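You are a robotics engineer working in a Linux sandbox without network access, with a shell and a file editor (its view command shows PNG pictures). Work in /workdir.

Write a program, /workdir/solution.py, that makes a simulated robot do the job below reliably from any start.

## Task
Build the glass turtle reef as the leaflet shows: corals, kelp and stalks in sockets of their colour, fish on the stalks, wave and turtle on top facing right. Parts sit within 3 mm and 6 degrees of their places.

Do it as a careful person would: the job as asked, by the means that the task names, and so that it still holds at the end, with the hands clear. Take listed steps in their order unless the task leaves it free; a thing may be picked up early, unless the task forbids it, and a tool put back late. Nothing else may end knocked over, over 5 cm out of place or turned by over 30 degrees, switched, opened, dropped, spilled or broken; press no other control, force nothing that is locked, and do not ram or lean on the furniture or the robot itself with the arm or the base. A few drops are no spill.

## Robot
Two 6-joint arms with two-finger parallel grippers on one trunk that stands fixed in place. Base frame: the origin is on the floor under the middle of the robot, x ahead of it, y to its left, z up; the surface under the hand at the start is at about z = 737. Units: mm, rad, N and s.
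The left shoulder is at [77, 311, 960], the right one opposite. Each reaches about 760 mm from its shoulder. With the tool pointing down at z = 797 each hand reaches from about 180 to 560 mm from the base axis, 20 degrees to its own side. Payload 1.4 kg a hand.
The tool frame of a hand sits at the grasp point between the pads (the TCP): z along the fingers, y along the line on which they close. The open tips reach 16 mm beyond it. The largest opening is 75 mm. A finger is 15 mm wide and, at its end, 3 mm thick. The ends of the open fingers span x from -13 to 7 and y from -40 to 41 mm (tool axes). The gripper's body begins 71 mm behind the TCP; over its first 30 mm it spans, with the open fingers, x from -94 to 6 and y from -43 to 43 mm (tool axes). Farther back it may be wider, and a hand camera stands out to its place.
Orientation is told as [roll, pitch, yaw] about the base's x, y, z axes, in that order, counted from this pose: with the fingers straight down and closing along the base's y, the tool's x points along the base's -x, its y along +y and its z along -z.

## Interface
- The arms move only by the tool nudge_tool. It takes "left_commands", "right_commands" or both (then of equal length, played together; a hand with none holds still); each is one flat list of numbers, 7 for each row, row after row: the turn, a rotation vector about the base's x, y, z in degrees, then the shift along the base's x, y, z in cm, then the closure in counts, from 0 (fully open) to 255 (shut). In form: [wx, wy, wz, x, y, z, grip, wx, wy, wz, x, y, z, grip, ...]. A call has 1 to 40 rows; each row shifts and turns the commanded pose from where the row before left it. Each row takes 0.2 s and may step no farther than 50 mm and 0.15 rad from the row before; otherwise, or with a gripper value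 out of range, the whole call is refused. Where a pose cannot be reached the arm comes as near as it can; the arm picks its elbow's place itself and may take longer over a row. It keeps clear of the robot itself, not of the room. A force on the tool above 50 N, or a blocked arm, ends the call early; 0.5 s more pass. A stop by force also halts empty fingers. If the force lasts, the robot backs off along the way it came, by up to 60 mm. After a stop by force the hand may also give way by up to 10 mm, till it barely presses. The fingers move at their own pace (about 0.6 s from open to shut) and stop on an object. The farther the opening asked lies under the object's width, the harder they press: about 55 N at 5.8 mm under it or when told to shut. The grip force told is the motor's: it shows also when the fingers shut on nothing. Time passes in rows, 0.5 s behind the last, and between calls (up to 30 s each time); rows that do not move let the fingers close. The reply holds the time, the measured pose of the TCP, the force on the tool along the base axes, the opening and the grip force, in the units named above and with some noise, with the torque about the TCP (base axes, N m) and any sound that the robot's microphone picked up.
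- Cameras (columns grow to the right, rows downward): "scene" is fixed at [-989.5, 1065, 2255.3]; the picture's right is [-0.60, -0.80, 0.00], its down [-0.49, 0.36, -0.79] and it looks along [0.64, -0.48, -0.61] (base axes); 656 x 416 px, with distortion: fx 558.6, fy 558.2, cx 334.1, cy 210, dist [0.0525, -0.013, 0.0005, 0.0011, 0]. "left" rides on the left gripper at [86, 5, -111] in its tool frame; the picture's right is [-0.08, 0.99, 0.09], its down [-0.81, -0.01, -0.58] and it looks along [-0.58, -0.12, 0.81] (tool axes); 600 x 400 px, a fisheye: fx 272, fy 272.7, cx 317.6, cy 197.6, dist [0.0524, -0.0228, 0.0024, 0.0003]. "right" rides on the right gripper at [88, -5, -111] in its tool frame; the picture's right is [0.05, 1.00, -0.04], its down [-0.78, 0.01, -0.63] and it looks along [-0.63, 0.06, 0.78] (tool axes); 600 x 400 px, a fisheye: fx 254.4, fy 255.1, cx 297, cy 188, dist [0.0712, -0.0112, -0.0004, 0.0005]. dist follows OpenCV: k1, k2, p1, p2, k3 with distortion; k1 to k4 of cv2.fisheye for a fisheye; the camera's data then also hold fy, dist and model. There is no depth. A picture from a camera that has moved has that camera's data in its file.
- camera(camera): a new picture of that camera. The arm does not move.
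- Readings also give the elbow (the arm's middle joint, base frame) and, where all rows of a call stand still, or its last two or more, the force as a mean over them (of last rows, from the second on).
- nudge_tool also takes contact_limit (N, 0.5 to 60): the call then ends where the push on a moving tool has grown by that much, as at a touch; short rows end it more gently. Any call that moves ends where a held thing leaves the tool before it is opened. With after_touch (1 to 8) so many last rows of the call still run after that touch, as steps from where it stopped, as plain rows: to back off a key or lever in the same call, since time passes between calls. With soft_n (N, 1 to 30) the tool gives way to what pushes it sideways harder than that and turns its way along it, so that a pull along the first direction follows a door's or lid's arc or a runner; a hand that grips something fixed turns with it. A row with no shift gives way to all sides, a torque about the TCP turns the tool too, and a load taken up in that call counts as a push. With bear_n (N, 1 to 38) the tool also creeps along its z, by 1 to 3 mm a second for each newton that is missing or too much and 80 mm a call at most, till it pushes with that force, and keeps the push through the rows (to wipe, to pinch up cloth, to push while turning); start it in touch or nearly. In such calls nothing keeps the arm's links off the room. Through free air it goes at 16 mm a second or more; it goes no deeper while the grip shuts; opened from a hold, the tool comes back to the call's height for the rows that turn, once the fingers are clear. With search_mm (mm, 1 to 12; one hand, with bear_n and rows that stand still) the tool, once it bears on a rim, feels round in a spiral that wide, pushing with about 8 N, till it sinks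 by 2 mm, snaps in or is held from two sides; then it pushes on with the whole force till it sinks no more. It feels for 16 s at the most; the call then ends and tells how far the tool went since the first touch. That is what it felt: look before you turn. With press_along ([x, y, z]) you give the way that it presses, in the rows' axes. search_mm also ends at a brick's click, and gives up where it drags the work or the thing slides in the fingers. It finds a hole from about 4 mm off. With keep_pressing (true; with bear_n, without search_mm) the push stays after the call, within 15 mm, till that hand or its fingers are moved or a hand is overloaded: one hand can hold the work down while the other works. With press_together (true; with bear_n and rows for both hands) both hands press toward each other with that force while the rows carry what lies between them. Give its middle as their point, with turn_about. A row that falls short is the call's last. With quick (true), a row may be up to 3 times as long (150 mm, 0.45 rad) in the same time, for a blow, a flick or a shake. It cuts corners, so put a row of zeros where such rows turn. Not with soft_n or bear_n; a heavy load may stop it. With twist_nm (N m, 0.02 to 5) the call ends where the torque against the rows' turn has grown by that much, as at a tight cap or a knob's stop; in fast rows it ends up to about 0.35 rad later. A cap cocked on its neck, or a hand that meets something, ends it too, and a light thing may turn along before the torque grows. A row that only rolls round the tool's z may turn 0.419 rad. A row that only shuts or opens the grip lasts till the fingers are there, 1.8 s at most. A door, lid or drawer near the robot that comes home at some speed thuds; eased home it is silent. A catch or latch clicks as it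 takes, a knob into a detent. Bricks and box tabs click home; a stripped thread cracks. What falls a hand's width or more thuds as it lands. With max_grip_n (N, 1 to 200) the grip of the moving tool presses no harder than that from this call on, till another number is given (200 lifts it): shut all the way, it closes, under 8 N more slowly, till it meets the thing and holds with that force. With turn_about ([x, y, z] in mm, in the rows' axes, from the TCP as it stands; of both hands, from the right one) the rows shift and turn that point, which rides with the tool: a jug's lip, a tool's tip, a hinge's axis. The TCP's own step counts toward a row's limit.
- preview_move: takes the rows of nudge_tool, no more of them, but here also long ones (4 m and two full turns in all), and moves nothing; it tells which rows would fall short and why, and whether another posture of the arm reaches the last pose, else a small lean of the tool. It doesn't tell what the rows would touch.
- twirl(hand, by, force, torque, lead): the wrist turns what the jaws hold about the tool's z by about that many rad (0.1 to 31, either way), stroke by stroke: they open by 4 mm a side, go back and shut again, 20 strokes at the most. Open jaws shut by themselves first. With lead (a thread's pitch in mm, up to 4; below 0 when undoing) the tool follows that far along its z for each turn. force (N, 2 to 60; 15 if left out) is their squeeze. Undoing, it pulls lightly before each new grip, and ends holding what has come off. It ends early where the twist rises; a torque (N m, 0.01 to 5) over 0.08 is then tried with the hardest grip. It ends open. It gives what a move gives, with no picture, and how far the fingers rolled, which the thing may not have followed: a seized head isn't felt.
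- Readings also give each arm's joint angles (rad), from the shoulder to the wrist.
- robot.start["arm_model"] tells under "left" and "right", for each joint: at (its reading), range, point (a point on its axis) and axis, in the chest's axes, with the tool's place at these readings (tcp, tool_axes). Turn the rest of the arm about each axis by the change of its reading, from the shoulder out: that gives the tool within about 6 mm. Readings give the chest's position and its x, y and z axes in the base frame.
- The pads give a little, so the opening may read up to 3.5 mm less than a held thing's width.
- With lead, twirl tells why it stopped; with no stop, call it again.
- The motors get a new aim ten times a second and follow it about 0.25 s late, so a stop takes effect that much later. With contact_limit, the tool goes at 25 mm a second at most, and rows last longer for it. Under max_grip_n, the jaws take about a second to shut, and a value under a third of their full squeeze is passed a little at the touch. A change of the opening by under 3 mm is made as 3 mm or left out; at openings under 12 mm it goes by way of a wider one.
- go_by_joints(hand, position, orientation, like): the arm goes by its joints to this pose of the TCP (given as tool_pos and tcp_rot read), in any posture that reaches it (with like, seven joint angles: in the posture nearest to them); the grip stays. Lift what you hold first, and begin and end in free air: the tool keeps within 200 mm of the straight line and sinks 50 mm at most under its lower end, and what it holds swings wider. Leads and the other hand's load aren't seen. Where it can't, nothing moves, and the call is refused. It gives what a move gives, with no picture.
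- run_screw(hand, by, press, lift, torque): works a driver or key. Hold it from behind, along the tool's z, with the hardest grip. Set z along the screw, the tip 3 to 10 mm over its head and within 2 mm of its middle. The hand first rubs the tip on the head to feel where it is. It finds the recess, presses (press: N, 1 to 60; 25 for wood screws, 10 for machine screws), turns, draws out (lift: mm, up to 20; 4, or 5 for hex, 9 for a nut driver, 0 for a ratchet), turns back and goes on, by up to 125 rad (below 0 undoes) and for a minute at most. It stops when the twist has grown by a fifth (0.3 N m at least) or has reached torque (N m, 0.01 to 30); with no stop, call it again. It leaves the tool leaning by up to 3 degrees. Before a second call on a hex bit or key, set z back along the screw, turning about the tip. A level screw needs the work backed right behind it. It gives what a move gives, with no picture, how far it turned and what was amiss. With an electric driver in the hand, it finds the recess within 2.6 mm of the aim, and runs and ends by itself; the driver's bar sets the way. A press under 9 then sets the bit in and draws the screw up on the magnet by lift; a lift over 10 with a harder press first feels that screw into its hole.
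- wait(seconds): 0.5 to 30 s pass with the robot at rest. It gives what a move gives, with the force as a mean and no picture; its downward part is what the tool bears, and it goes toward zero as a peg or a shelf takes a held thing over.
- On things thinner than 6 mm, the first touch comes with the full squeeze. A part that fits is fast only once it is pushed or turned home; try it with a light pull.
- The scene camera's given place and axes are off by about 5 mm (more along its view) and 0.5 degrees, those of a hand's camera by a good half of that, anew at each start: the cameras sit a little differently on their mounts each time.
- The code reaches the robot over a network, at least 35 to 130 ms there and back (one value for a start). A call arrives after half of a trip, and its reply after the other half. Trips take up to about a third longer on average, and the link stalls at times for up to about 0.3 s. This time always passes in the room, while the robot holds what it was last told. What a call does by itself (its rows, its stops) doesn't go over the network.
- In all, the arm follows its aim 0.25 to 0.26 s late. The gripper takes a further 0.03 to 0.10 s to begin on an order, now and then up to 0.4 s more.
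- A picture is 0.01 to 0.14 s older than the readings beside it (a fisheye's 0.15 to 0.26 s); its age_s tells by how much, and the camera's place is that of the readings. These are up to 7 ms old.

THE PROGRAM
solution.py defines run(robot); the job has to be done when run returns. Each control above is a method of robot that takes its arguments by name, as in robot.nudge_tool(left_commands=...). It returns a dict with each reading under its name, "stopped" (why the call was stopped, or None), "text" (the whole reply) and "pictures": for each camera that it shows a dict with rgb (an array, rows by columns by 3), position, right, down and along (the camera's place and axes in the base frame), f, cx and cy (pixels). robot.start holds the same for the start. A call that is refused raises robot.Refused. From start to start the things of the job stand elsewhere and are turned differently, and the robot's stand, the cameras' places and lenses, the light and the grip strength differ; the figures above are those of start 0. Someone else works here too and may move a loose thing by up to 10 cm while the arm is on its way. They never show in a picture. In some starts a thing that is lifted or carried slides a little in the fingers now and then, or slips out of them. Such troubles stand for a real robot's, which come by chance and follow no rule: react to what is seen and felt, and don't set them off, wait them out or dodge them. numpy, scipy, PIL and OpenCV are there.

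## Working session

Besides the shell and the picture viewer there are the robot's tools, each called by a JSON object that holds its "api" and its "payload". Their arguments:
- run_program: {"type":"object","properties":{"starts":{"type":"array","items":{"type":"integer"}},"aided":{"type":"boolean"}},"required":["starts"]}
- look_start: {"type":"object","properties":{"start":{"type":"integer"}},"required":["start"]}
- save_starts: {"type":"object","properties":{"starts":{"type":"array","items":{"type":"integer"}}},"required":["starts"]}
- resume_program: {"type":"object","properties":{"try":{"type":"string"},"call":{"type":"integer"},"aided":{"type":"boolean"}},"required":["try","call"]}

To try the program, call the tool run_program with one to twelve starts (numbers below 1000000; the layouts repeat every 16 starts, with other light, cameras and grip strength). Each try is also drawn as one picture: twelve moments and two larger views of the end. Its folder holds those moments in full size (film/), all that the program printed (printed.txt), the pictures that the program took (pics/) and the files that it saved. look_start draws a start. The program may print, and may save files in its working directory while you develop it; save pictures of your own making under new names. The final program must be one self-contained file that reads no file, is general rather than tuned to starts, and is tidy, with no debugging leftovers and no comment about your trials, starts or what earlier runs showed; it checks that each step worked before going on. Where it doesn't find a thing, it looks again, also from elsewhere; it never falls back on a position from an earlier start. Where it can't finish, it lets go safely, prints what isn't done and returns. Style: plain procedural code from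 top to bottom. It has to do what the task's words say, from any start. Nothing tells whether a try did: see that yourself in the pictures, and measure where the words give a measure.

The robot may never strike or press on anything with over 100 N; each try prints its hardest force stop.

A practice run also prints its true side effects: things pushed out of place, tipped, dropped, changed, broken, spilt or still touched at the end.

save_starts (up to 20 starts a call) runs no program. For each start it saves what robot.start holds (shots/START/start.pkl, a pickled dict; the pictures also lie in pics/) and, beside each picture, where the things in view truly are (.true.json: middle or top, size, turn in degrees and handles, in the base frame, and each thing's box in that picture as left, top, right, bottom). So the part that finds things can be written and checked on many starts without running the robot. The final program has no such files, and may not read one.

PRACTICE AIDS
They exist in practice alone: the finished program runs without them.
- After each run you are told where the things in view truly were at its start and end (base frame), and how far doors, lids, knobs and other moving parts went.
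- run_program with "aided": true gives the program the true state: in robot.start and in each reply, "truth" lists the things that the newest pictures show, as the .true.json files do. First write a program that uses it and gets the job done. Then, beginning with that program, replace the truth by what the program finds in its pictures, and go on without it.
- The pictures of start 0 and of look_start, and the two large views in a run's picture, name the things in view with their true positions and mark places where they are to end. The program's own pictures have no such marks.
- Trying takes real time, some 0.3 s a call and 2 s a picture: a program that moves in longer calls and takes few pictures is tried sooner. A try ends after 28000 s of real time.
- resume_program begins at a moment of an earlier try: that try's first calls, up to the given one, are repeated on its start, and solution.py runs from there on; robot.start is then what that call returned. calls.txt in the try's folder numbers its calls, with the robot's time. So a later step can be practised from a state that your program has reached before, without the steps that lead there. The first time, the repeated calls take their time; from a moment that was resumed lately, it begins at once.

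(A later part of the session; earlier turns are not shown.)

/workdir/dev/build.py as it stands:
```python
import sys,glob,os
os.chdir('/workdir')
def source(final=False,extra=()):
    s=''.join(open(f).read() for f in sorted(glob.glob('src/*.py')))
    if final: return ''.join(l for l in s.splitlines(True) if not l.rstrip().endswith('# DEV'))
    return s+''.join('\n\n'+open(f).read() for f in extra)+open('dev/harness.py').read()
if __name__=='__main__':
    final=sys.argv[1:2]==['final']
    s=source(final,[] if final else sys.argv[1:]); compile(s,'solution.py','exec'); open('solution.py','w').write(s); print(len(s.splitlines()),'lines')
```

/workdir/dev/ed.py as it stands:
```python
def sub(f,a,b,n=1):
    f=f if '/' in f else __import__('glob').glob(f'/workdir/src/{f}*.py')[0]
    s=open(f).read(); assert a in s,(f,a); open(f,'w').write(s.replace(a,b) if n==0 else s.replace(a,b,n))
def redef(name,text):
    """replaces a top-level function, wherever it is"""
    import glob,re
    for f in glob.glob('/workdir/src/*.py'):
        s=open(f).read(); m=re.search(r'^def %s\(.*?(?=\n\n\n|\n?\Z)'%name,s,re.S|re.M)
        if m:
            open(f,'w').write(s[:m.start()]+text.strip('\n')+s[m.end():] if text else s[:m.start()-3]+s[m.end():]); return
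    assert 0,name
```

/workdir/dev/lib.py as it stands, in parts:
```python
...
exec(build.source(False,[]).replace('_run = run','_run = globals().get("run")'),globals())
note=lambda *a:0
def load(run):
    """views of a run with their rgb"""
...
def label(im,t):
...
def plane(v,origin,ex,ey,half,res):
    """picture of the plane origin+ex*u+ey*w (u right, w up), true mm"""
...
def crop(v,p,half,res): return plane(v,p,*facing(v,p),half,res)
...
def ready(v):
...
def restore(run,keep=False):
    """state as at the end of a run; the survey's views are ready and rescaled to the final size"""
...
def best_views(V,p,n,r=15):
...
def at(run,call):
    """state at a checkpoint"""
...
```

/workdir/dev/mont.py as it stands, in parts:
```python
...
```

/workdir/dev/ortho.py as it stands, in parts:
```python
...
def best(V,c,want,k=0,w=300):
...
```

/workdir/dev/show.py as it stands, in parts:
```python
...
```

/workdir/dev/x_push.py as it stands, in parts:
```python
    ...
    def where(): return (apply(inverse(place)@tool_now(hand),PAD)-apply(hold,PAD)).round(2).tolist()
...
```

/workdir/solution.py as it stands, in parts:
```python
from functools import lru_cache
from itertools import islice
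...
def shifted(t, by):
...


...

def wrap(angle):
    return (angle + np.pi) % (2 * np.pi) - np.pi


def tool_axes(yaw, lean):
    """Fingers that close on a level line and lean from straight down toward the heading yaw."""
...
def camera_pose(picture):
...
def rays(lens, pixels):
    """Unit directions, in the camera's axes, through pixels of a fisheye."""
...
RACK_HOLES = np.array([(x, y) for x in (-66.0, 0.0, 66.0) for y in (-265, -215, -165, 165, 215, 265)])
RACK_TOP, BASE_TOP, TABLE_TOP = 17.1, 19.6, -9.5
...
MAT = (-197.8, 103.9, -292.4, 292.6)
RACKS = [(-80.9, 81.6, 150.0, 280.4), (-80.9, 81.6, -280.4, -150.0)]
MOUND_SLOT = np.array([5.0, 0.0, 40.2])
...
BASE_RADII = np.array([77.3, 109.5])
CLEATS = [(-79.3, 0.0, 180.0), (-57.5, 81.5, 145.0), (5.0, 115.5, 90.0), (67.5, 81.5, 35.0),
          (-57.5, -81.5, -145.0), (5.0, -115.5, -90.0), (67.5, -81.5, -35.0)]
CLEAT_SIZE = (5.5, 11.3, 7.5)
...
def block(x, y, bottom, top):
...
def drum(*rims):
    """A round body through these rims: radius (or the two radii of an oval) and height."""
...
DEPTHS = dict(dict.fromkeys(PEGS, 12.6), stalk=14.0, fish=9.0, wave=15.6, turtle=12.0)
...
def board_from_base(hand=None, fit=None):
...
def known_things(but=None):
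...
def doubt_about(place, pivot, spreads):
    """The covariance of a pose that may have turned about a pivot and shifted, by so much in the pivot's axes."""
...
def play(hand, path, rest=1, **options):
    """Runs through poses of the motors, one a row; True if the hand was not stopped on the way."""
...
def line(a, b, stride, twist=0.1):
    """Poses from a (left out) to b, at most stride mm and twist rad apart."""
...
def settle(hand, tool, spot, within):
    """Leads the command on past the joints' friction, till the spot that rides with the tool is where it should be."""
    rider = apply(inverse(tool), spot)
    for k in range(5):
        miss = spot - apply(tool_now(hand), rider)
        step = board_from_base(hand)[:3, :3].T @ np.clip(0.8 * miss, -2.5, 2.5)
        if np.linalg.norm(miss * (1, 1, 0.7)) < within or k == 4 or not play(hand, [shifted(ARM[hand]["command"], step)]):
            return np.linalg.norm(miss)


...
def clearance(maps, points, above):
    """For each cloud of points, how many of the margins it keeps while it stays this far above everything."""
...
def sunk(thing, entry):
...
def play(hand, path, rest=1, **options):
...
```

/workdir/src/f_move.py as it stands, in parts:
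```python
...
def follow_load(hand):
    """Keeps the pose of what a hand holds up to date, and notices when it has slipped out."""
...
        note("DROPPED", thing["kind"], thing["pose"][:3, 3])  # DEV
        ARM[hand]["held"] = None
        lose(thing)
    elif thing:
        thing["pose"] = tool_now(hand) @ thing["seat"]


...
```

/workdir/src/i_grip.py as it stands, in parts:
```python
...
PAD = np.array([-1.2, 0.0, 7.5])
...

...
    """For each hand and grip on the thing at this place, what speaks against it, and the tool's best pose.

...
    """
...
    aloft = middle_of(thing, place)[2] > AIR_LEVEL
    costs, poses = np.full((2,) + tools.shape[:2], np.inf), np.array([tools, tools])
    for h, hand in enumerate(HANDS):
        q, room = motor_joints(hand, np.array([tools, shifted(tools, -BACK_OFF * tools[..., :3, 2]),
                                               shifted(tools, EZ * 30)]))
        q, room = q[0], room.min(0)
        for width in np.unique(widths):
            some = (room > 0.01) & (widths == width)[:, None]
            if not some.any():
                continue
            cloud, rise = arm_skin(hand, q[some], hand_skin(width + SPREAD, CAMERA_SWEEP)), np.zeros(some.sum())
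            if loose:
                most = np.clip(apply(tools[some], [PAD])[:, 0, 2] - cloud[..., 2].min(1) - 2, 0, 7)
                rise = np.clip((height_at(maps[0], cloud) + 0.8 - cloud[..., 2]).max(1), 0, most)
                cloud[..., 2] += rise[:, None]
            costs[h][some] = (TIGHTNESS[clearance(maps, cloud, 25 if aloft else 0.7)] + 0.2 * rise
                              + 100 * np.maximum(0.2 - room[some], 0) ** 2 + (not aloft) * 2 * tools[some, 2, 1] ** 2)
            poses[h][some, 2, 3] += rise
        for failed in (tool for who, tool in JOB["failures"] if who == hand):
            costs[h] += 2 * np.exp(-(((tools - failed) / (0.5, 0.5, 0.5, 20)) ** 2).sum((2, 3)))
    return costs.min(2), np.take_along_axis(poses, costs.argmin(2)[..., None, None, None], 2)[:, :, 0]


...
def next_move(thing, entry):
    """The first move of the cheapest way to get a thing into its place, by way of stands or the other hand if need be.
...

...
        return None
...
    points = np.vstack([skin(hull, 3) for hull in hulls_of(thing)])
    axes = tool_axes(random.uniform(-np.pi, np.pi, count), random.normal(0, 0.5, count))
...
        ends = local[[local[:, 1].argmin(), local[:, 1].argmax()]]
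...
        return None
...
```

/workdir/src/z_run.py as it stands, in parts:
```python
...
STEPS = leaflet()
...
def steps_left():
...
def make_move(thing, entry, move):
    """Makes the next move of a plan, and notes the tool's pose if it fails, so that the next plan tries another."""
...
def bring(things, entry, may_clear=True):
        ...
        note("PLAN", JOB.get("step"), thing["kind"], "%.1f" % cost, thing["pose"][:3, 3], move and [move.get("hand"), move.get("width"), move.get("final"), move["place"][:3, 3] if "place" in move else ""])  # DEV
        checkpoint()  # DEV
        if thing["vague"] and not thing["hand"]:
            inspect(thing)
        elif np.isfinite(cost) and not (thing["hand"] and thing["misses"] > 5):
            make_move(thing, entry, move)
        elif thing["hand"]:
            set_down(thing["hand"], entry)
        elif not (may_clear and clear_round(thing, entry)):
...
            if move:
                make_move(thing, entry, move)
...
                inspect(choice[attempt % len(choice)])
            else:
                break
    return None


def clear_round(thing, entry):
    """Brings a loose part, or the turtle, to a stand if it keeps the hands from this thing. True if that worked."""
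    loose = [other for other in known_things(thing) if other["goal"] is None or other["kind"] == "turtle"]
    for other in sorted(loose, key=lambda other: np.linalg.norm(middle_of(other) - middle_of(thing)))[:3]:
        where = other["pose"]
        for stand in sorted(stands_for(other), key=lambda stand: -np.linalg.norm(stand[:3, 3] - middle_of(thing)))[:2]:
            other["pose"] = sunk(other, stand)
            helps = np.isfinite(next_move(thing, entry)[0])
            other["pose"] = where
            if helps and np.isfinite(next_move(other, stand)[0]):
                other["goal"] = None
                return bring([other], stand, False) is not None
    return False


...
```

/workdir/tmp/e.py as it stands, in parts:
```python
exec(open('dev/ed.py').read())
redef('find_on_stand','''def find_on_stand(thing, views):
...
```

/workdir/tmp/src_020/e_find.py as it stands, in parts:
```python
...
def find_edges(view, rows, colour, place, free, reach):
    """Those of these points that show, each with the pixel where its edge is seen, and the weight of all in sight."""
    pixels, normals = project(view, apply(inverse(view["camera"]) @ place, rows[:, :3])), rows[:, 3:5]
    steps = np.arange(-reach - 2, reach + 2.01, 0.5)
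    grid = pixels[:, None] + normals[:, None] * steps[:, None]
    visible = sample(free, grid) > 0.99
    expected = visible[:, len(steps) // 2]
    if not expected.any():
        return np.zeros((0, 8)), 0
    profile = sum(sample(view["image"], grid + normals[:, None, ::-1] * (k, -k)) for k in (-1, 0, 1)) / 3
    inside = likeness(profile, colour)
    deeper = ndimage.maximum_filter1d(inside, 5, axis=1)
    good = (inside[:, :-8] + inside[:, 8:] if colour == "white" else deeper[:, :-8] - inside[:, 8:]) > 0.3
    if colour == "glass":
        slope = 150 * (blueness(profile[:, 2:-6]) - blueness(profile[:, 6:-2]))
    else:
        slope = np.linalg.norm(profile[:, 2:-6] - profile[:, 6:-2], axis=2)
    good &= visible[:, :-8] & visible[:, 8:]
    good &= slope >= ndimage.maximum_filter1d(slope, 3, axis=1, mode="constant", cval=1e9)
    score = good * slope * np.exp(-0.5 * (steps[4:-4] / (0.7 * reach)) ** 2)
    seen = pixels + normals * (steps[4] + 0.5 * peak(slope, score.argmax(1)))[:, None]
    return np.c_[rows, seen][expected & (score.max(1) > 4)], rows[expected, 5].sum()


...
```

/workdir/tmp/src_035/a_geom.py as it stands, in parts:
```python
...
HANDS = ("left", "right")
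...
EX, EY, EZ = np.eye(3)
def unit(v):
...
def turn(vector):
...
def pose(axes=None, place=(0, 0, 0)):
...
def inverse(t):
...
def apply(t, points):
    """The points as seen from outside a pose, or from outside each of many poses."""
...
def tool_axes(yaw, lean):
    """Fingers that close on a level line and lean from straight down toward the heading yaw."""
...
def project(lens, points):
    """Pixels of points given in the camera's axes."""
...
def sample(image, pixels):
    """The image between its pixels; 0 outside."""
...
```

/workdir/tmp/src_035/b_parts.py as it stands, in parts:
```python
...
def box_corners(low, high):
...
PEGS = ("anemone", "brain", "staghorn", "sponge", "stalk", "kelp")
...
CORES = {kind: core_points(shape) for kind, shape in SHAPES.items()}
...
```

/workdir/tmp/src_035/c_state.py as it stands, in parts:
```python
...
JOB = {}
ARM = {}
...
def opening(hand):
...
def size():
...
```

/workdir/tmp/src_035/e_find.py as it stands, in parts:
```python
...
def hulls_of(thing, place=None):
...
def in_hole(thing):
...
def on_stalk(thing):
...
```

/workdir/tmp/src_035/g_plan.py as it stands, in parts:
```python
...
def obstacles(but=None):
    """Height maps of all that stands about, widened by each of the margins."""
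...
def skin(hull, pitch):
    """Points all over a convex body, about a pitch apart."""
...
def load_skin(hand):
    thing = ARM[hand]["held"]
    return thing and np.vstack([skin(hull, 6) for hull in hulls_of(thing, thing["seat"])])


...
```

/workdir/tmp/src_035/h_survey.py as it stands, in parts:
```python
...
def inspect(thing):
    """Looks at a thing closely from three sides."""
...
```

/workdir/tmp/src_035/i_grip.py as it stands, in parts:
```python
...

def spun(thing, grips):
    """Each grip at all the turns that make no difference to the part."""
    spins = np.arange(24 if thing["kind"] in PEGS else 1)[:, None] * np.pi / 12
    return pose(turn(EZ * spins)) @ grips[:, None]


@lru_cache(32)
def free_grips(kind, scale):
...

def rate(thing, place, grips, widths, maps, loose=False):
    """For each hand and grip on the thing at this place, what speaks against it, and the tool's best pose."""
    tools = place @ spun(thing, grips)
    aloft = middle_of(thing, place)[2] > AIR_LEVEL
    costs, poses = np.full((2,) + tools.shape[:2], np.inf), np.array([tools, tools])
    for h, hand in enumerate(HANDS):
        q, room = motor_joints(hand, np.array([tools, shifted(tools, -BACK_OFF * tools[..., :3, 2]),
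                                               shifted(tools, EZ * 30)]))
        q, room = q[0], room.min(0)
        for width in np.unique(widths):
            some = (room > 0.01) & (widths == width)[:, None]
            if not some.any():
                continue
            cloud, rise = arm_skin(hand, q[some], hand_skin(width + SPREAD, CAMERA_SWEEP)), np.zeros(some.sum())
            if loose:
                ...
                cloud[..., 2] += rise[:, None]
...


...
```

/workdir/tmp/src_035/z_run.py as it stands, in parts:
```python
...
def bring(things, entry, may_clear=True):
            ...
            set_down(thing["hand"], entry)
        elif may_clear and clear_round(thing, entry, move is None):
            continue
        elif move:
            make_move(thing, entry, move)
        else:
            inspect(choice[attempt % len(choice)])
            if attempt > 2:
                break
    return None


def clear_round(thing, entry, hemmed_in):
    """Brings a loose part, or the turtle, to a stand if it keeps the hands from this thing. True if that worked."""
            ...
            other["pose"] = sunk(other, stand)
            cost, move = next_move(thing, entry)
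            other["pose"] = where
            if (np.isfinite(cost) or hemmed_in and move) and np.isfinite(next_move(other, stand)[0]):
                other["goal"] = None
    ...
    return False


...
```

```bash
cd /workdir && grep -B7 -A1 DROPPED runs/027_start174/notes.txt runs/027_start181/notes.txt -h | cut -c1-260; echo; dev/nt 035_start203 1040 1125 | grep -v 'look\|route' | cut -c1-200
```

```text
[1125]  move right 3 at [-149.35  -73.9    36.21] lag [ 0.12 -2.88 -0.06] 0.6 F [0.2, 0.3, 0.5] gap 36.0 13.6  
[1125] TAKE turtle right gap 36.0 of 36.1 lean 14 [-2.06  0.   22.66]
[1126]  move right 3 at [-149.23  -73.78   36.21] lag [ 0.02 -2.98 -0.06] 0.6 F [0.5, -0.6, 0.2] gap 36.0 35.4  
[1127]  move right 8 at [-149.07  -73.48   68.26] lag [-0.28 -3.08 -0.06] 0.5 F [1.1, 0.1, -0.7] gap 24.0 0.1 stopped in row 8 (right hand): the held thing left the tool; the commanded pose is now the measured one 
[1127] PLAN 19 turtle 1.2 [-148.61  -72.49   38.8 ] [None, None, True, array([  5.16,  -3.87, 127.88])]
[1128] route right 3 4.2 17 [5 5] [60. 60.]
[1129]  move right 20 at [  5.07  -4.04 182.51] lag [-0.09 -0.76 -0.76] 0.2 F [-1.3, -1.0, -0.9] gap 0.0 12.0  
[1129] DROPPED turtle [-148.61  -72.49   38.8 ]
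[1129] FAILED turtle right
--
[756]  move right 1 at [-189.1    40.36   22.36] lag [ 2.86 -1.27  1.35] 0.4 F [-3.3, -0.6, -0.6] gap 20.2 38.7  
[757]  move right 1 at [-188.01   40.28   23.87] lag [ 6.86 -0.97  0.75] 1.0 F [-4.1, -0.7, -0.3] gap 20.2 39.1  
[758]  move right 1 at [-186.07   40.94   26.5 ] lag [ 9.86 -1.17 -0.95] 1.8 F [-4.6, 0.3, -0.6] gap 20.2 38.6  
[759]  move right 9 at [-177.09   43.38   53.41] lag [ 0.26 -0.97  4.45] 0.8 F [-0.2, -0.3, -3.3] gap 20.2 38.4  
[759] PLAN 18 wave 11.5 [-281.07   24.6    26.06] ['left', 14.85, None, array([-102.32,  160.86,  323.67])]
[760] route right 0 1.8 18 [5 5] [60. 60.]
[761]  move right 21 at [-168.83   82.12  100.87] lag [ 89.14  -7.64 138.08] 60.9 F [1.9, 0.0, 0.0] gap 0.0 21.5 stopped in row 8 (right hand): the held thing left the tool; the commanded pose is now the measured one 
[761] DROPPED wave [-281.07   24.6    26.06]
[761] FAILED wave left

[1042] TAKE fish left gap 14.4 of 14.5 lean 0 [-0. -0. 14.]
[1047] HELD fish 2 share 0.74 sd 0.4 [-0.99 -1.27  0.75  0.06 -0.14  0.64]
[1057] CONFIRM fish 2 share 0.68 [ 0.08 -0.55 -2.03 -0.    0.06 -0.  ]
[1061] UPRIGHT [ 0.5  -1.6  -1.72  1.24 -0.93 -0.15]
[1065] CONFIRM fish 2 share 0.83 [-0.84  4.85  3.52  1.14  0.3   0.34]
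[1065] PLAN 16 fish 1.9 [-1.27 92.45 58.97] ['left', 14.5, None, '']
[1068] CONFIRM fish 1 share 0.91 [-0.72  0.48 -2.44  0.36 -0.02  0.  ]
[1075] TAKE fish left gap 14.4 of 14.5 lean 11 [ 0.  0. 14.]
[1081] HELD fish 2 share 0.80 sd 0.5 [ 0.07 -0.39  0.44  0.92  0.08 -0.05]
[1090] CONFIRM fish 2 share 0.77 [-0.35  0.08  0.29  0.19 -0.01  0.34]
[1090] UPRIGHT [ 0.37 -0.63  0.83  0.05 -0.18  0.01]
[1094] CONFIRM fish 2 share 0.85 [-1.61  0.81 -2.77  0.68  0.63 -0.06]
[1094] STEP 16 True
[1094] PLAN 17 fish inf [-105.14  179.57    8.01] ['left', 14.2, None, '']
[1105] CONFIRM fish 3 share 0.00 [-0. -0.  0.  0.  0.  0.]
[1109] CONFIRM fish 4 share 0.00 [-0.  0.  0.  0.  0.  0.]
```

```bash
cd /workdir && export OMP_NUM_THREADS=1 && python3 - <<'E'
exec(open('dev/ed.py').read())
sub('z_','''        elif may_clear and clear_round(thing, entry, move is None):
            continue
        elif move:
            make_move(thing, entry, move)
        else:
            inspect(choice[attempt % len(choice)])
            if attempt > 2:
                break
''','''        elif not (may_clear and clear_round(thing, entry)):
            move = move or odd_move(thing)
            if move:
                make_move(thing, entry, move)
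            elif attempt < 4:
                inspect(choice[attempt % len(choice)])
            else:
                break
''')
sub('z_','def clear_round(thing, entry, hemmed_in):','def clear_round(thing, entry):')
sub('z_','''            cost, move = next_move(thing, entry)
            other["pose"] = where
            if (np.isfinite(cost) or hemmed_in and move) and np.isfinite''','''            helps = np.isfinite(next_move(thing, entry)[0])
            other["pose"] = where
            if helps and np.isfinite''')
sub('i_','''def spun(thing, grips):
    """Each grip at all the turns that make no difference to the part."""
    spins = np.arange(24 if thing["kind"] in PEGS else 1)[:, None] * np.pi / 12
    return pose(turn(EZ * spins)) @ grips[:, None]


''','')
sub('i_','''def rate(thing, place, grips, widths, maps, loose=False):
    """For each hand and grip on the thing at this place, what speaks against it, and the tool's best pose."""
    tools = place @ spun(thing, grips)
''','''def rate(thing, place, grips, widths, maps, loose=False, spins=24):
    """For each hand and grip on the thing at this place, what speaks against it, and the tool's best pose.

    A grip on a peg is tried at so many turns about its axis; a loose grip may rise a little to clear the ground.
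    """
    angles = np.linspace(0, 2 * np.pi, spins if thing["kind"] in PEGS else 1, endpoint=False)
    tools = place @ pose(turn(EZ * angles[:, None])) @ grips[:, None]
''')
open('src/i_grip.py','a').write('''

def odd_move(thing):
    """For a fallen thing whose handles are blocked, a move that pinches it on any two opposite sides; or None."""
    if in_hole(thing) or on_stalk(thing):
        return None
    random, count, grips, widths = JOB["random"], 40000, [], []
    points = np.vstack([skin(hull, 3) for hull in hulls_of(thing)])
    axes = tool_axes(random.uniform(-np.pi, np.pi, count), random.normal(0, 0.5, count))
    axes = axes @ turn(EX * random.normal(0, 0.12, (count, 1)))
    middles = apply(thing["pose"], random.choice(CORES[thing["kind"]], count) * size())
    for tool in pose(axes, middles - axes @ (PAD + 2 * EZ)):
        local = apply(inverse(tool), points) - PAD
        local = local[(local[:, 0] < 9) & (local[:, 2] < np.minimum(local[:, 0] + 14, 9))]
        ends = local[[local[:, 1].argmin(), local[:, 1].argmax()]]
        span = ends[1] - ends[0]
        if 6 < span[1] < 60 and unit(span)[1] > 0.9 and abs(ends[:, ::2]).max() < 5:
            grips.append(inverse(thing["pose"]) @ tool @ pose(None, EY * ends[:, 1].mean()))
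            widths.append(round(span[1]))
    if not grips:
        return None
    costs = rate(thing, thing["pose"], np.array(grips), np.array(widths), obstacles(thing), spins=1)[0]
    h, k = np.unravel_index(costs.argmin(), costs.shape)
    note("ODD", thing["kind"], len(grips), np.isfinite(costs).sum(), "%.1f" % costs[h, k], widths[k])  # DEV
    return dict(hand=HANDS[h], grip=grips[k], width=widths[k]) if np.isfinite(costs[h, k]) else None
''')
sub('f_','''    thing = ARM[hand]["held"]
    if thing and opening(hand) < min(3.5, 0.5 * thing["width"]):''','''    thing, told = ARM[hand]["held"], hand + " hand): the held thing left" in (JOB["reading"]["stopped"] or "")
    if thing and opening(hand) < (thing["width"] - 3 if told else min(3.5, 0.5 * thing["width"])):''')
E
cat > dev/t_any.py <<'E'
exec(open('dev/lib.py').read())
import time
note=print
for run in sys.argv[1:]:
    call=max(int(os.path.basename(f)[:-4]) for f in glob.glob(f'runs/{run}/ck/*.pkl'))
    at(run,call); step=steps_left()[0]
    th=[t for t in JOB['things'] if t['kind']==STEPS[step][0] and t['goal'] is None][0]
    t=time.time(); m=odd_move(th); print(run,m and (m['hand'],(th['pose']@m['grip'])[:3,2],apply(m['grip'],PAD)),'%.1f s'%(time.time()-t))
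t=time.time(); m=odd_move(JOB['things'][18]); print('%.1f s'%(time.time()-t))
E
python3 dev/t_any.py 035_start{200,202,203,204,205,207,210} 034_start198; grep -h "left the tool" runs/0{2,3}*/notes.txt | cut -c1-20,95-230 | head -20; python3 -c "
import pickle;s=pickle.load(open('runs/034_start198/rec.pkl','rb'))['start'];print([k for k in s])"
```

```text
ODD sponge 1286 0 inf 47
035_start200 None 1.7 s
ODD brain 4420 274 0.4 41
035_start202 ('left', array([ 0.01,  0.02, -1.  ]), array([ 0.16,  2.77, 19.35])) 1.8 s
ODD fish 9607 22 0.4 26
035_start203 ('left', array([ 0.27, -0.03, -0.96]), array([-3.25, -3.41, 12.57])) 2.1 s
ODD sponge 4497 1 6.8 48
035_start204 ('left', array([ 0.02, -0.44, -0.9 ]), array([-4.83, -0.83, 23.56])) 1.6 s
ODD stalk 316 0 inf 8
035_start205 None 1.2 s
ODD fish 8979 36 1.2 35
035_start207 ('left', array([ 0.05, -0.55, -0.83]), array([-2.71, -4.58, 17.04])) 2.0 s
ODD fish 9587 0 inf 34
035_start210 None 2.0 s
ODD brain 5240 474 0.0 38
034_start198 ('left', array([-0.07, -0.07, -0.99]), array([-4.56,  0.87, 19.53])) 2.1 s
ODD wave 27 0 inf 23
5.1 s
[907]  move right 163] gap 0.0 0.1 stopped in row 7 (right hand): the held thing left the tool; the commanded pose is now the measured one 
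[933]  move right 9 0] gap 0.8 0.1 stopped in row 9 (right hand): the held thing left the tool; the commanded pose is now the measured one 
[1056]  move left 402, -0.2] gap 55.9 0.0 stopped in row 10 (right hand): the held thing left the tool; the commanded pose is now the measured one {'heard':
[57]  move right 9 a6] gap 9.0 37.5 stopped in row 7 (right hand): the held thing left the tool; the commanded pose is now the measured one 
[76]  move right 18 -0.4] gap 0.0 31.0 stopped in row 4 (right hand): the held thing left the tool; the commanded pose is now the measured one 
[898]  move left 4 a.1 0.1 stopped in row 4 (left hand): the held thing left the tool; the commanded pose is now the measured one 
[1651]  move right 1.3, -0.4] gap 0.0 44.4 stopped in row 4 (right hand): the held thing left the tool; the commanded pose is now the measured one 
[1127]  move right 87] gap 24.0 0.1 stopped in row 8 (right hand): the held thing left the tool; the commanded pose is now the measured one 
[761]  move right 21 0.0] gap 0.0 21.5 stopped in row 8 (right hand): the held thing left the tool; the commanded pose is now the measured one 
['stopped', 'text', 'time_s', 'left_tool_pos', 'left_tcp_rot', 'left_wrist_force', 'left_wrist_torque', 'left_opening', 'left_grasp_force', 'left_joint angles', 'left_elbow', 'right_tool_pos', 'right_tcp_rot', 'right_wrist_force', 'right_wrist_torque', 'right_opening', 'right_grasp_force', 'right_joint angles', 'right_elbow', 'chest position', 'chest axes', 'pictures', 'arm_model']
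```

```bash
cd /workdir && export OMP_NUM_THREADS=1 && dev/nt 035_start203 639 830 | grep -v 'look\|route\|guess\|TAP\|peg ' | cut -c1-170; S=240 python3 dev/show.py 035_start203 -105,210,10 80 645 665 680 700 725 760 800 945
```

```text
[639] CONFIRM kelp 2 share 0.81 [0. 0. 0. 0. 0. 0.]
[639] STEP 13 True
[639] PLAN 14 kelp 0.7 [-65.61 263.45   4.47] ['left', 15.0, None, '']
[644] CONFIRM kelp 1 share 0.86 [0. 0. 0. 0. 0. 0.]
[648] TAKE kelp left gap 14.9 of 15.0 lean 8 [-0. -0. 48.]
[650] PLAN 14 kelp 0.0 [-65.67 263.83  34.47] [None, None, True, array([50.82, 63.55,  6.98])]
[652] XDROP kelp [-54.68 261.27  48.35]
[654] DROPPED kelp [-54.57 261.24  48.35]
[654] FAILED kelp left
[667] search kelp [-88.1  282.89  19.78] share 0.92 [-60.61 272.59  33.32] up [-0.86  0.31 -0.4 ] x [ 0.41  0.89 -0.19]
[667] PLAN 14 kelp inf [-60.61 272.59  33.32] ['left', 15.0, None, '']
[676] CONFIRM kelp 3 share 0.86 [-0.33 -1.11 -1.02 -0.21 -0.26  0.18]
[676] PLAN 14 kelp inf [-60.82 272.33  33.5 ] ['left', 15.0, None, '']
[683] CONFIRM kelp 1 share 0.85 [ 0.16  0.34 -0.14 -0.45 -0.12 -0.19]
[687] TAKE kelp left gap 15.1 of 15.0 lean 28 [ 0.  0. 33.]
[689] PLAN 14 kelp inf [-60.85 272.76  64.46] [None, None, True, array([50.82, 63.55,  6.98])]
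[707] search kelp [-171.39 -140.6     9.49] share 0.80 [-177.54 -170.47    8.47] up [0.21 0.98 0.04] x [ 0.09 -0.06  0.99]
[707] PLAN 14 kelp 6.2 [-177.54 -170.47    8.47] ['left', 15.0, None, '']
[716] CONFIRM kelp 3 share 0.73 [-0.98  0.23 -0.6  -0.43  0.18  0.15]
[716] search kelp [-170.38 -137.3     9.15] share 0.75 [-177.72 -170.42    8.87] up [0.21 0.98 0.  ] x [-0.96  0.2  -0.17]
[716] PLAN 14 kelp 6.3 [-177.97 -170.28    8.63] ['left', 15.0, None, '']
[722] CONFIRM kelp 1 share 0.92 [ 0.23  0.   -1.   -0.3  -0.04  0.15]
[729] TAKE kelp left gap 14.9 of 15.0 lean 36 [-2.06 -0.   33.04]
[731] PLAN 14 kelp 4.9 [-179.81 -169.5    37.06] [None, None, None, array([  0.  , 264.08,   4.48])]
[740] HELD kelp 2 share 0.86 sd 0.5 [ 3.4  -1.24 -0.6   0.61  0.95 -0.86]
[758] CONFIRM kelp 2 share 0.91 [0. 0. 0. 0. 0. 0.]
[758] PLAN 14 kelp 0.9 [  0.   264.08   4.48] ['left', 15.0, None, '']
[766] CONFIRM kelp 1 share 0.89 [0. 0. 0. 0. 0. 0.]
[770] TAKE kelp left gap 15.1 of 15.0 lean 7 [-0.  0. 48.]
[772] PLAN 14 kelp 0.4 [  0.3  263.9   35.11] [None, None, True, array([50.82, 63.55,  6.98])]
[778] HELD kelp 2 share 0.83 sd 0.5 [-0.54 -0.14 -0.26  0.25 -0.7   0.49]
[795] CONFIRM kelp 2 share 0.89 [0. 0. 0. 0. 0. 0.]
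[795] STEP 14 True
[795] PLAN 15 fish 6.1 [-135.62  248.66    7.62] ['left', 14.5, None, '']
[798] CONFIRM fish 1 share 0.92 [-0.93 -0.32  0.16 -0.24  0.11 -0.28]
[803] TAKE fish left gap 14.4 of 14.5 lean 1 [-0. -0. 14.]
[805] PLAN 15 fish 5.7 [-135.18  247.89   38.79] [None, None, None, array([-135.82,  249.42,    7.37])]
[812] HELD fish 2 share 0.89 sd 0.5 [ 0.05  0.47  0.34 -0.27 -0.32 -0.54]
[825] CONFIRM fish 2 share 0.86 [ 0.08  1.43 -0.33  0.38 -0.06  0.52]
[825] PLAN 15 fish 1.3 [-135.44  249.37    7.9 ] ['left', 14.5, None, '']
[829] CONFIRM fish 1 share 0.91 [ 0.29 -0.37 -0.13  0.06 -0.06  0.61]
```

View /workdir/tmp/m.png

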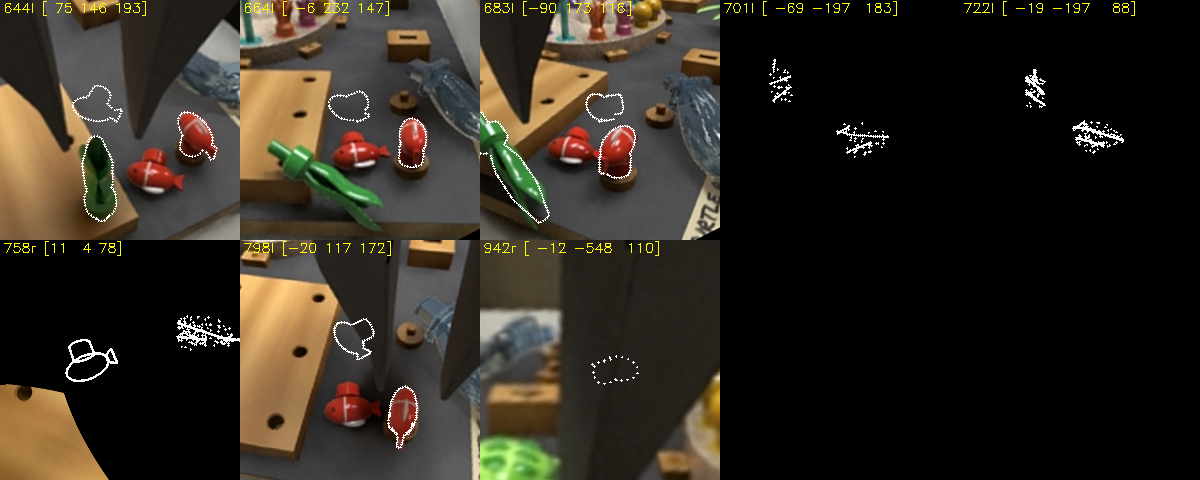

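```bash
cd /workdir && export OMP_NUM_THREADS=1 && cat > dev/t_watch.py <<'E'
exec(open('dev/lib.py').read())
run=sys.argv[1]; p=np.array(eval(sys.argv[2]),float); a,b=map(int,sys.argv[3:5])
R=restore('runs/'+run); ims=[]
for v in R['views']:
    if a<=v['call']<=b and np.linalg.norm(v['camera'][:3,3]-p)<420:
        ready(v)
        if sample(v['sight'].astype(np.float32),project(v,apply(inverse(v['camera']),p+box_corners((-10,-40,0),(10,40,10))))).mean()>.7:
            ims.append(label(crop(v,p,70,1.4),'%d%s'%(v['call'],v['hand'][0])))
ims=ims[:18]; ims+=[0*ims[0]]*(-len(ims)%6)
cv2.imwrite('tmp/m.png',np.vstack([np.hstack(ims[k:k+6]) for k in range(0,len(ims),6)])[...,::-1])
E
python3 dev/t_watch.py 035_start203 -105,210,10 0 645; dev/nt 035_start203 0 75 | grep -v 'look\|route\|guess\|TAP\|peg ' | cut -c1-170
```

```text
[0] XPLAN [10, 14, 19] [6, 18]
[32] hues 0.57 {'red': (7, 0.69), 'orange': (21, 0.71), 'yellow': (42, 0.8), 'green': (100, 0.52), 'teal': (158, 0.35), 'purple': (294, 0.42), 'pink':
[32] home turtle 0.93 [-145.18  -70.28    7.05]
[32] search wave [-189.85  210.4    18.3 ] share 0.61 [-139.53  172.27   32.7 ] up [-0.8   0.58 -0.14] x [-0.18 -0.01  0.98]
[32] home fish 0.89 [-135.62  248.66    7.62]
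[32] home fish 0.00 [-135.5   178.15    7.36]
[32] home fish 0.92 [-135.43 -187.83    8.08]
[32] home fish 0.00 [-135.5   178.15    7.36]
[32] search fish [-95.97 188.91  10.33] share 0.72 [-105.14  179.57    8.01] up [0.72 0.69 0.03] x [ 0.69 -0.72 -0.01]
[32] search stalk [  15.59 -141.73   46.22] share 0.76 [  15.46 -142.69    0.64] up [-0.    0.02  1.  ] x [-0.19 -0.98  0.02]
[32] PLAN 0 anemone 0.0 [ 65.61 164.03   4.47] ['left', 19.997999999999998, None, '']
[35] CONFIRM anemone 1 share 0.89 [0. 0. 0. 0. 0. 0.]
[42] TAKE anemone left gap 20.4 of 20.0 lean 0 [-0.    0.   30.69]
[44] PLAN 0 anemone 0.0 [ 64.93 164.03  32.9 ] [None, None, True, array([-47.87, -48.96,   6.95])]
[53] HELD anemone 2 share 0.84 sd 0.7 [ 0.83 -0.85 -0.03  0.91  0.5   1.82]
[67] CONFIRM anemone 2 share 0.83 [0. 0. 0. 0. 0. 0.]
[67] STEP 0 True
[67] PLAN 1 anemone 0.0 [  65.61 -263.45    4.47] ['right', 19.997999999999998, None, '']
[73] CONFIRM anemone 1 share 0.90 [0. 0. 0. 0. 0. 0.]
```

View /workdir/tmp/m.png

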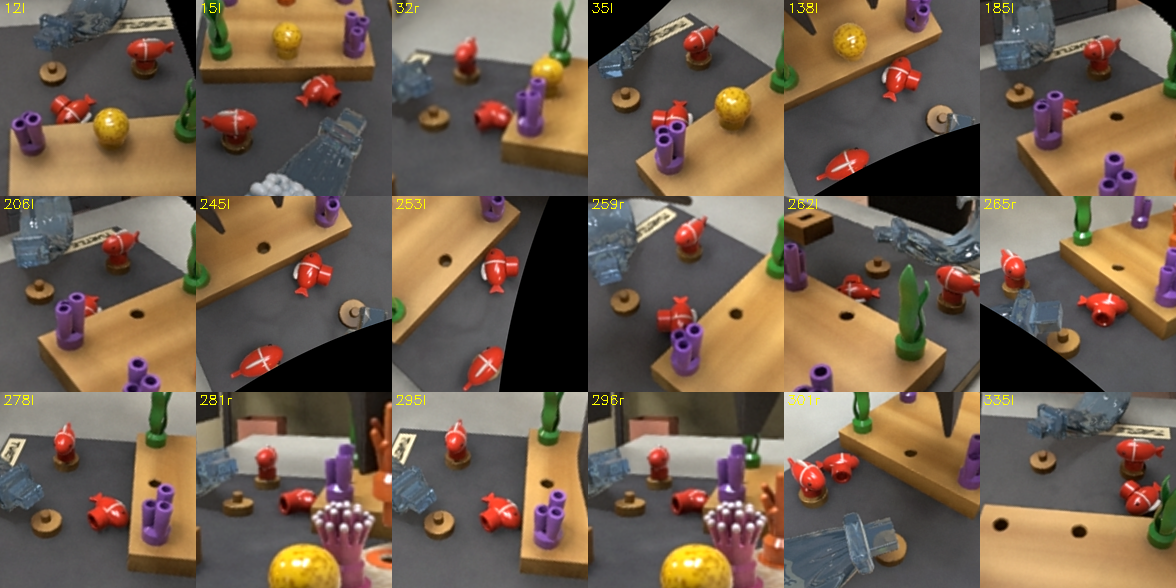

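```bash
cd /workdir && python3 - <<'E'
exec(open('dev/ed.py').read())
sub('f_','''    thing, told = ARM[hand]["held"], hand + " hand): the held thing left" in (JOB["reading"]["stopped"] or "")
    if thing and opening(hand) < (thing["width"] - 3 if told else min(3.5, 0.5 * thing["width"])):''','''    thing, slack = ARM[hand]["held"], JOB["reading"][hand + "_grasp_force"] < 2
    if thing and opening(hand) < (thing["width"] - 5 if slack else min(3.5, 0.5 * thing["width"])):''')
E
python3 dev/build.py final && cp solution.py tmp/final_036.py && python3 dev/build.py dev/x_drop.py
```

```text
2180 lines
2286 lines
```

```bash
cd /workdir && python3 dev/build.py final && awk 'length>120{print FILENAME":"FNR": "length": "$0}' solution.py; python3 - <<'E'
import ast,re,collections
s=open('/workdir/solution.py').read(); t=ast.parse(s)
names=collections.Counter(n.id for n in ast.walk(t) if isinstance(n,ast.Name) and isinstance(n.ctx,ast.Load))
for n in t.body:
    defs=[n.name] if isinstance(n,ast.FunctionDef) else [x.id for a in getattr(n,'targets',[]) for x in ast.walk(a) if isinstance(x,ast.Name)] if isinstance(n,ast.Assign) else [a.asname or a.name for a in n.names] if isinstance(n,(ast.Import,ast.ImportFrom)) else []
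    for d in defs:
        if not names[d]: print('unused',d)
for f in ast.walk(t):
    if isinstance(f,ast.FunctionDef):
        loads={n.id for n in ast.walk(f) if isinstance(n,ast.Name) and isinstance(n.ctx,ast.Load)}
        st={n.id for n in ast.walk(f) if isinstance(n,ast.Name) and isinstance(n.ctx,ast.Store)}|{a.arg for a in f.args.args}
        if st-loads-{'_'}: print(f.name,st-loads-{'_'})
print([k for k in set(re.findall(r'"(\w+)"',s)) if len(re.findall(r'\b'+k+r'\b',s))==1])
E
grep -n '#' solution.py | grep -v '# -----' | cut -c1-150; grep -n 'note(\|checkpoint\|keep_view\|"step"' solution.py
```

```text
2180 lines
solution.py:248: 122: # For each colour: its usual hue and saturation, how far a pixel's hue may be off, and the least share of that saturation.
solution.py:249: 121: HUES = dict(red=(8, 0.6, 12, 0.72), orange=(21, 0.7, 11, 0.72), yellow=(45, 0.68, 12, 0.72), green=(100, 0.52, 32, 0.48),
solution.py:349: 122: FIXTURES = ([box_corners((x0, y0, 0), (x1, y1, z)) for (x0, x1, y0, y1), z in zip([MAT] + RACKS, (0, RACK_TOP, RACK_TOP))]
solution.py:350: 131:             + [drum((r, z)) + EX * MOUND_SLOT[0] for r, z in ((BASE_RADII + 1, BASE_TOP), (35, 28), (30, 35), (25, MOUND_SLOT[2]))]
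solution.py:351: 132:             + [apply(pose(turn(EZ * np.radians(yaw)), (x, y, 0)), block(*CLEAT_SIZE[:2], 0, CLEAT_SIZE[2])) for x, y, yaw in CLEATS]
solution.py:407: 126:         ARM[hand] = dict(command=now, grip=0, slack=np.zeros(6), held=None, last=None, colours=dict(mat=[], sand=[], wood=[]),
solution.py:497: 124: FINGER_HULLS = [[(7, -0.5, 14.3), (7, 3, 14.3), (-8, -0.5, 14.3), (-8, 3, 14.3), (8, -1, -16), (8, 7, -16), (-36, -1, -16)],
solution.py:674: 125:                 profile = sample(view["rgb"].astype(np.float32).mean(2), pixels[:, None] + normals[:, None] * steps[:, None])
solution.py:835: 122:     """Along the normal of each rim point, in half pixels: the odds that the rim lies there, or nan where it is hidden."""
solution.py:849: 124:         odds = slope / 4 * ((inside[:, :-8] + inside[:, 8:] if colour == "white" else deeper[:, :-8] - inside[:, 8:]) > 0.3)
solution.py:851: 128:     summit = ndimage.maximum_filter1d(slope >= ndimage.maximum_filter1d(slope, 3, axis=1, mode="constant", cval=1e9), 3, axis=1)
solution.py:960: 123:     """The pose that a thing seen in this pose must have: home in its hole, or a peg with its foot down and its y level."""
solution.py:990: 124:     guesses = [top @ pose(turn(-EY * tip), -8 * tip * EX) @ pose(None, -EZ * DEPTHS["fish"] * size()) for tip in (0, 0.135)]
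solution.py:992: 129:         doubt = doubt_about(guess, foot, [0.015, 0.025, 0, 0.4, 0.4, 0.6]) + doubt_about(guess, top, [0.02, 0.03, 0.15, 0, 0, 0])
solution.py:1057: 122:     frees = [paint(free_sight(view), view, [apply(inverse(view["camera"]), ring) for ring in rings], 0) for view in views]
solution.py:1111: 126:     empty = [all(np.linalg.norm(thing["pose"][:2, 3] - hole * size()) > 8 for thing in known_things()) for hole in RACK_HOLES]
solution.py:1112: 123:     gains = np.array([np.maximum(scores[peg["kind"]] + (0.3 if peg["spot"] is None else -0.2), 0) * empty for peg in pegs])
solution.py:1194: 122:         if np.linalg.norm(miss * (1, 1, 0.7)) < within or k == 4 or not play(hand, [shifted(ARM[hand]["command"], step)]):
solution.py:1342: 121:         vias = (backed if k > 3 and k % 2 == 0 else ends) - np.array([0, 0.12, 0.04, 0, 0, 0]) * (k % 4 if k < 12 else 3)
solution.py:1416: 122:         few = few[(clearance([screens], lines, 1) > 0) & (tree.query(lines[:, 3:], distance_upper_bound=9)[0].min(1) > 9)]
solution.py:1551: 121:     fish=[((0, 0, 14), EY, 14.5, 0), ((-2.3, 0, 16), EX, 33.5, 2.5), ((0, 0, 2), EY, 14.2, 3), ((0, 0, 1), EX, 14.2, 3)],
solution.py:1750: 125: SEEKING = dict(dict.fromkeys(PEGS, (5, 1.0, (2.5, 4))), fish=(7, 0.5, ()), wave=(8, 0.6, (1.5, 2)), turtle=(7, 0.55, (2, 3)))
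solution.py:1814: 125:                 - 2 * ahead[-len(load):].min(0) + (steps ** 2).sum(1) - 200 * np.minimum(motor_joints(hand, tried)[1], 0.05))
solution.py:1877: 127:             path = line(aim, shifted(aim, -EZ * np.clip(9 - push, 2, 4.5 if floor + 4 < height < entry[2, 3] - 2 else 3)), 1.8)
solution.py:2090: 126:         choice = [thing for thing in things if thing["hand"] or np.linalg.norm((thing["pose"] - entry)[:3, 3]) < 20] or things
unused wrap
unused run
['_opening', 'O', '_grasp_force', 'position', '_commands', 'QJ', '_tcp_rot', '_tool_pos', 'xyz']
176:# Board frame: origin on the mat under the middle between the racks, x away from the robot, y to its left.
177:# These are the kit's proportions; its size and place are measured at each start.
244:# Each part is a few convex pieces in a frame of its own: origin at its foot, z up, x the way it faces.
245:# A piece has a colour and a weight that tells how closely it follows the true outline.
248:# For each colour: its usual hue and saturation, how far a pixel's hue may be off, and the least share of that saturation.
369:# The readings come from the motors. Every hand picture of the board tells the camera's true pose, and all
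370:# of them together tell the board's place and size and each arm's joint zeros, footing and camera seat.
694:# A thing is a dict: its kind, its pose on the board (None while that is not known) and whether it is built in.
1204:# Everything that is in the way goes into a map of heights over the board, one cell a millimetre.
1544:# A handle is a place where a part can be pinched: its middle, the line on which the fingers close,
1545:# its width, and what speaks against it. A grip is the tool's pose on a handle, in the part's frame.
1749:# For each part: how many taps seek its opening, their spacing, and the circles in which it is stirred if it sticks.
2034:MOST_LEAN = 2.2  # a stalk that leans farther toward its fish's tail creeps over
```

```bash
cd /workdir && python3 - <<'E'
exec(open('dev/ed.py').read())
sub('a_','from functools import lru_cache','''"""Builds the glass turtle reef.

The hand cameras find the board and the parts, and keep both arms calibrated against the board. In the leaflet's
order, each part is taken, measured in the fingers, turned over by way of a stand or the other hand if need be,
felt into its place and looked at again. A part that has slipped or been moved is searched for and taken anew.
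"""
from functools import lru_cache''')
sub('a_','''def wrap(angle):
    return (angle + np.pi) % (2 * np.pi) - np.pi


''','')
sub('b_parts','''# For each colour: its usual hue and saturation, how far a pixel's hue may be off, and the least share of that saturation.
HUES = dict(red=(8, 0.6, 12, 0.72), orange=(21, 0.7, 11, 0.72), yellow=(45, 0.68, 12, 0.72), green=(100, 0.52, 32, 0.48),
            teal=(158, 0.35, 32, 0.33), purple=(294, 0.42, 38, 0.48), pink=(-10, 0.45, 23, 0.38))''','''# For each colour: its usual hue and saturation, how far a pixel's hue may be off, and its least share of saturation.
HUES = dict(red=(8, 0.6, 12, 0.72), orange=(21, 0.7, 11, 0.72), yellow=(45, 0.68, 12, 0.72),
            green=(100, 0.52, 32, 0.48), teal=(158, 0.35, 32, 0.33), purple=(294, 0.42, 38, 0.48),
            pink=(-10, 0.45, 23, 0.38))''')
sub('b_parts','''FIXTURES = ([box_corners((x0, y0, 0), (x1, y1, z)) for (x0, x1, y0, y1), z in zip([MAT] + RACKS, (0, RACK_TOP, RACK_TOP))]
            + [drum((r, z)) + EX * MOUND_SLOT[0] for r, z in ((BASE_RADII + 1, BASE_TOP), (35, 28), (30, 35), (25, MOUND_SLOT[2]))]
            + [apply(pose(turn(EZ * np.radians(yaw)), (x, y, 0)), block(*CLEAT_SIZE[:2], 0, CLEAT_SIZE[2])) for x, y, yaw in CLEATS]
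''','''FIXTURES = ([box_corners((x0, y0, 0), (x1, y1, z))
             for (x0, x1, y0, y1), z in zip([MAT] + RACKS, (0, RACK_TOP, RACK_TOP))]
            + [drum((r, z)) + EX * MOUND_SLOT[0]
               for r, z in ((BASE_RADII + 1, BASE_TOP), (35, 28), (30, 35), (25, MOUND_SLOT[2]))]
            + [apply(pose(turn(EZ * np.radians(yaw)), (x, y, 0)), block(*CLEAT_SIZE[:2], 0, CLEAT_SIZE[2]))
               for x, y, yaw in CLEATS]
''')
sub('c_','''last=None, colours=dict(mat=[], sand=[], wood=[]),
                         seat=inverse(now) @ camera_pose(lens), lens=lens, rays=rays(lens, pixels))''','''last=None,
                         seat=inverse(now) @ camera_pose(lens), lens=lens, rays=rays(lens, pixels),
                         colours=dict(mat=[], sand=[], wood=[]))''')
sub('d_','''(-8, 3, 14.3), (8, -1, -16), (8, 7, -16), (-36, -1, -16)],''','''(-8, 3, 14.3),
                 (8, -1, -16), (8, 7, -16), (-36, -1, -16)],''')
sub('d_','''                profile = sample(view["rgb"].astype(np.float32).mean(2), pixels[:, None] + normals[:, None] * steps[:, None])
''','''                grid = pixels[:, None] + normals[:, None] * steps[:, None]
                profile = sample(view["rgb"].astype(np.float32).mean(2), grid)
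''')
sub('e_','"""Along the normal of each rim point, in half pixels: the odds that the rim lies there, or nan where it is hidden."""','"""Along the normal of each rim point, in half pixels: the odds that the rim lies there, or nan if hidden."""')
sub('e_','''        odds = slope / 4 * ((inside[:, :-8] + inside[:, 8:] if colour == "white" else deeper[:, :-8] - inside[:, 8:]) > 0.3)
''','''        borders = inside[:, :-8] + inside[:, 8:] if colour == "white" else deeper[:, :-8] - inside[:, 8:]
        odds = slope / 4 * (borders > 0.3)
''')
sub('e_','''    summit = ndimage.maximum_filter1d(slope >= ndimage.maximum_filter1d(slope, 3, axis=1, mode="constant", cval=1e9), 3, axis=1)
    return np.where(visible[:, :-8] & visible[:, 8:], odds * summit, np.nan)''','''    summit = slope >= ndimage.maximum_filter1d(slope, 3, axis=1, mode="constant", cval=1e9)
    return np.where(visible[:, :-8] & visible[:, 8:], odds * ndimage.maximum_filter1d(summit, 3, axis=1), np.nan)''')
sub('e_','"""The pose that a thing seen in this pose must have: home in its hole, or a peg with its foot down and its y level."""','"""The pose that a thing seen in this pose must have: home in its hole, or a peg foot down and with its y level."""')
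sub('e_','''    guesses = [top @ pose(turn(-EY * tip), -8 * tip * EX) @ pose(None, -EZ * DEPTHS["fish"] * size()) for tip in (0, 0.135)]
''','''    guesses = [top @ pose(turn(-EY * tip), -8 * tip * EX) @ sunk(fish, np.eye(4)) for tip in (0, 0.135)]
''')
sub('e_','''        doubt = doubt_about(guess, foot, [0.015, 0.025, 0, 0.4, 0.4, 0.6]) + doubt_about(guess, top, [0.02, 0.03, 0.15, 0, 0, 0])
''','''        doubt = (doubt_about(guess, foot, [0.015, 0.025, 0, 0.4, 0.4, 0.6])
                 + doubt_about(guess, top, [0.02, 0.03, 0.15, 0, 0, 0]))
''')
sub('e_','''for ring in rings], 0) for view in views]''','''for ring in rings], 0)
             for view in views]''')
sub('e_','''for thing in known_things()) for hole in RACK_HOLES]''','''for thing in known_things())
             for hole in RACK_HOLES]''')
sub('e_','''    gains = np.array([np.maximum(scores[peg["kind"]] + (0.3 if peg["spot"] is None else -0.2), 0) * empty for peg in pegs])''','''    gains = np.maximum([scores[peg["kind"]] + (0.3 if peg["spot"] is None else -0.2) for peg in pegs], 0) * empty''')
sub('f_','''        step = board_from_base(hand)[:3, :3].T @ np.clip(0.8 * miss, -2.5, 2.5)
        if np.linalg.norm(miss * (1, 1, 0.7)) < within or k == 4 or not play(hand, [shifted(ARM[hand]["command"], step)]):''','''        aim = shifted(ARM[hand]["command"], np.clip(0.8 * miss, -2.5, 2.5) @ board_from_base(hand)[:3, :3])
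        if np.linalg.norm(miss * (1, 1, 0.7)) < within or k == 4 or not play(hand, [aim]):''')
sub('g_','''        vias = (backed if k > 3 and k % 2 == 0 else ends) - np.array([0, 0.12, 0.04, 0, 0, 0]) * (k % 4 if k < 12 else 3)
''','''        raised = np.array([0, -0.12, -0.04, 0, 0, 0]) * (k % 4 if k < 12 else 3)
        vias = (backed if k > 3 and k % 2 == 0 else ends) + raised
''')
sub('g_','''        few = few[(clearance([screens], lines, 1) > 0) & (tree.query(lines[:, 3:], distance_upper_bound=9)[0].min(1) > 9)]
''','''        past_arm = tree.query(lines[:, 3:], distance_upper_bound=9)[0].min(1) > 9
        few = few[(clearance([screens], lines, 1) > 0) & past_arm]
''')
sub('i_','''((-2.3, 0, 16), EX, 33.5, 2.5), ((0, 0, 2)''','''((-2.3, 0, 16), EX, 33.5, 2.5),
          ((0, 0, 2)''')
sub('j_','''(5, 1.0, (2.5, 4))), fish=''','''(5, 1.0, (2.5, 4))),
               fish=''')
sub('j_','''+ (steps ** 2).sum(1) - 200 *''','''+ (steps ** 2).sum(1)
                - 200 *''')
sub('j_','''            path = line(aim, shifted(aim, -EZ * np.clip(9 - push, 2, 4.5 if floor + 4 < height < entry[2, 3] - 2 else 3)), 1.8)
''','''            stride = np.clip(9 - push, 2, 4.5 if floor + 4 < height < entry[2, 3] - 2 else 3)
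            path = line(aim, shifted(aim, -EZ * stride), 1.8)
''')
sub('z_','''        choice = [thing for thing in things if thing["hand"] or np.linalg.norm((thing["pose"] - entry)[:3, 3]) < 20] or things
''','''        begun = [thing for thing in things if thing["hand"] or np.linalg.norm((thing["pose"] - entry)[:3, 3]) < 20]
        choice = begun or things
''')
E
python3 dev/build.py final && awk 'length>120{print FILENAME":"FNR": "length": "$0}' solution.py; sed -i 's/^note=lambda \*a:0/note=lambda *a:0\nwrap=lambda a:(a+np.pi)%(2*np.pi)-np.pi/' dev/lib.py
cat > dev/t_leaf.py <<'E'
exec(open('dev/lib.py').read())
ims=[]
for run in sys.argv[1:]:
    R=restore('runs/'+run); p=np.array([230,0,90.]); best=[]
    for v in R['views']:
        d=unit(p-v['camera'][:3,3]); best.append(d@v['camera'][:3,2]+d[0])
    V=[ready(R['views'][k]) for k in np.argsort(best)[-25:]]
    k=best_views(V,p,1,90)[0]
    ims.append(label(plane(V[k],p,(0,-1,0),(0.5,0,0.87),(230,140),1.3),run))
cv2.imwrite('tmp/m.png',np.vstack([np.hstack(ims[k:k+3]) for k in range(0,len(ims),3)])[...,::-1])
E
OMP_NUM_THREADS=1 python3 dev/t_leaf.py 035_start{198,200,201,202,203,204,205,206,207} 023_start100 034_start{188,196}
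```

```text
2200 lines
```

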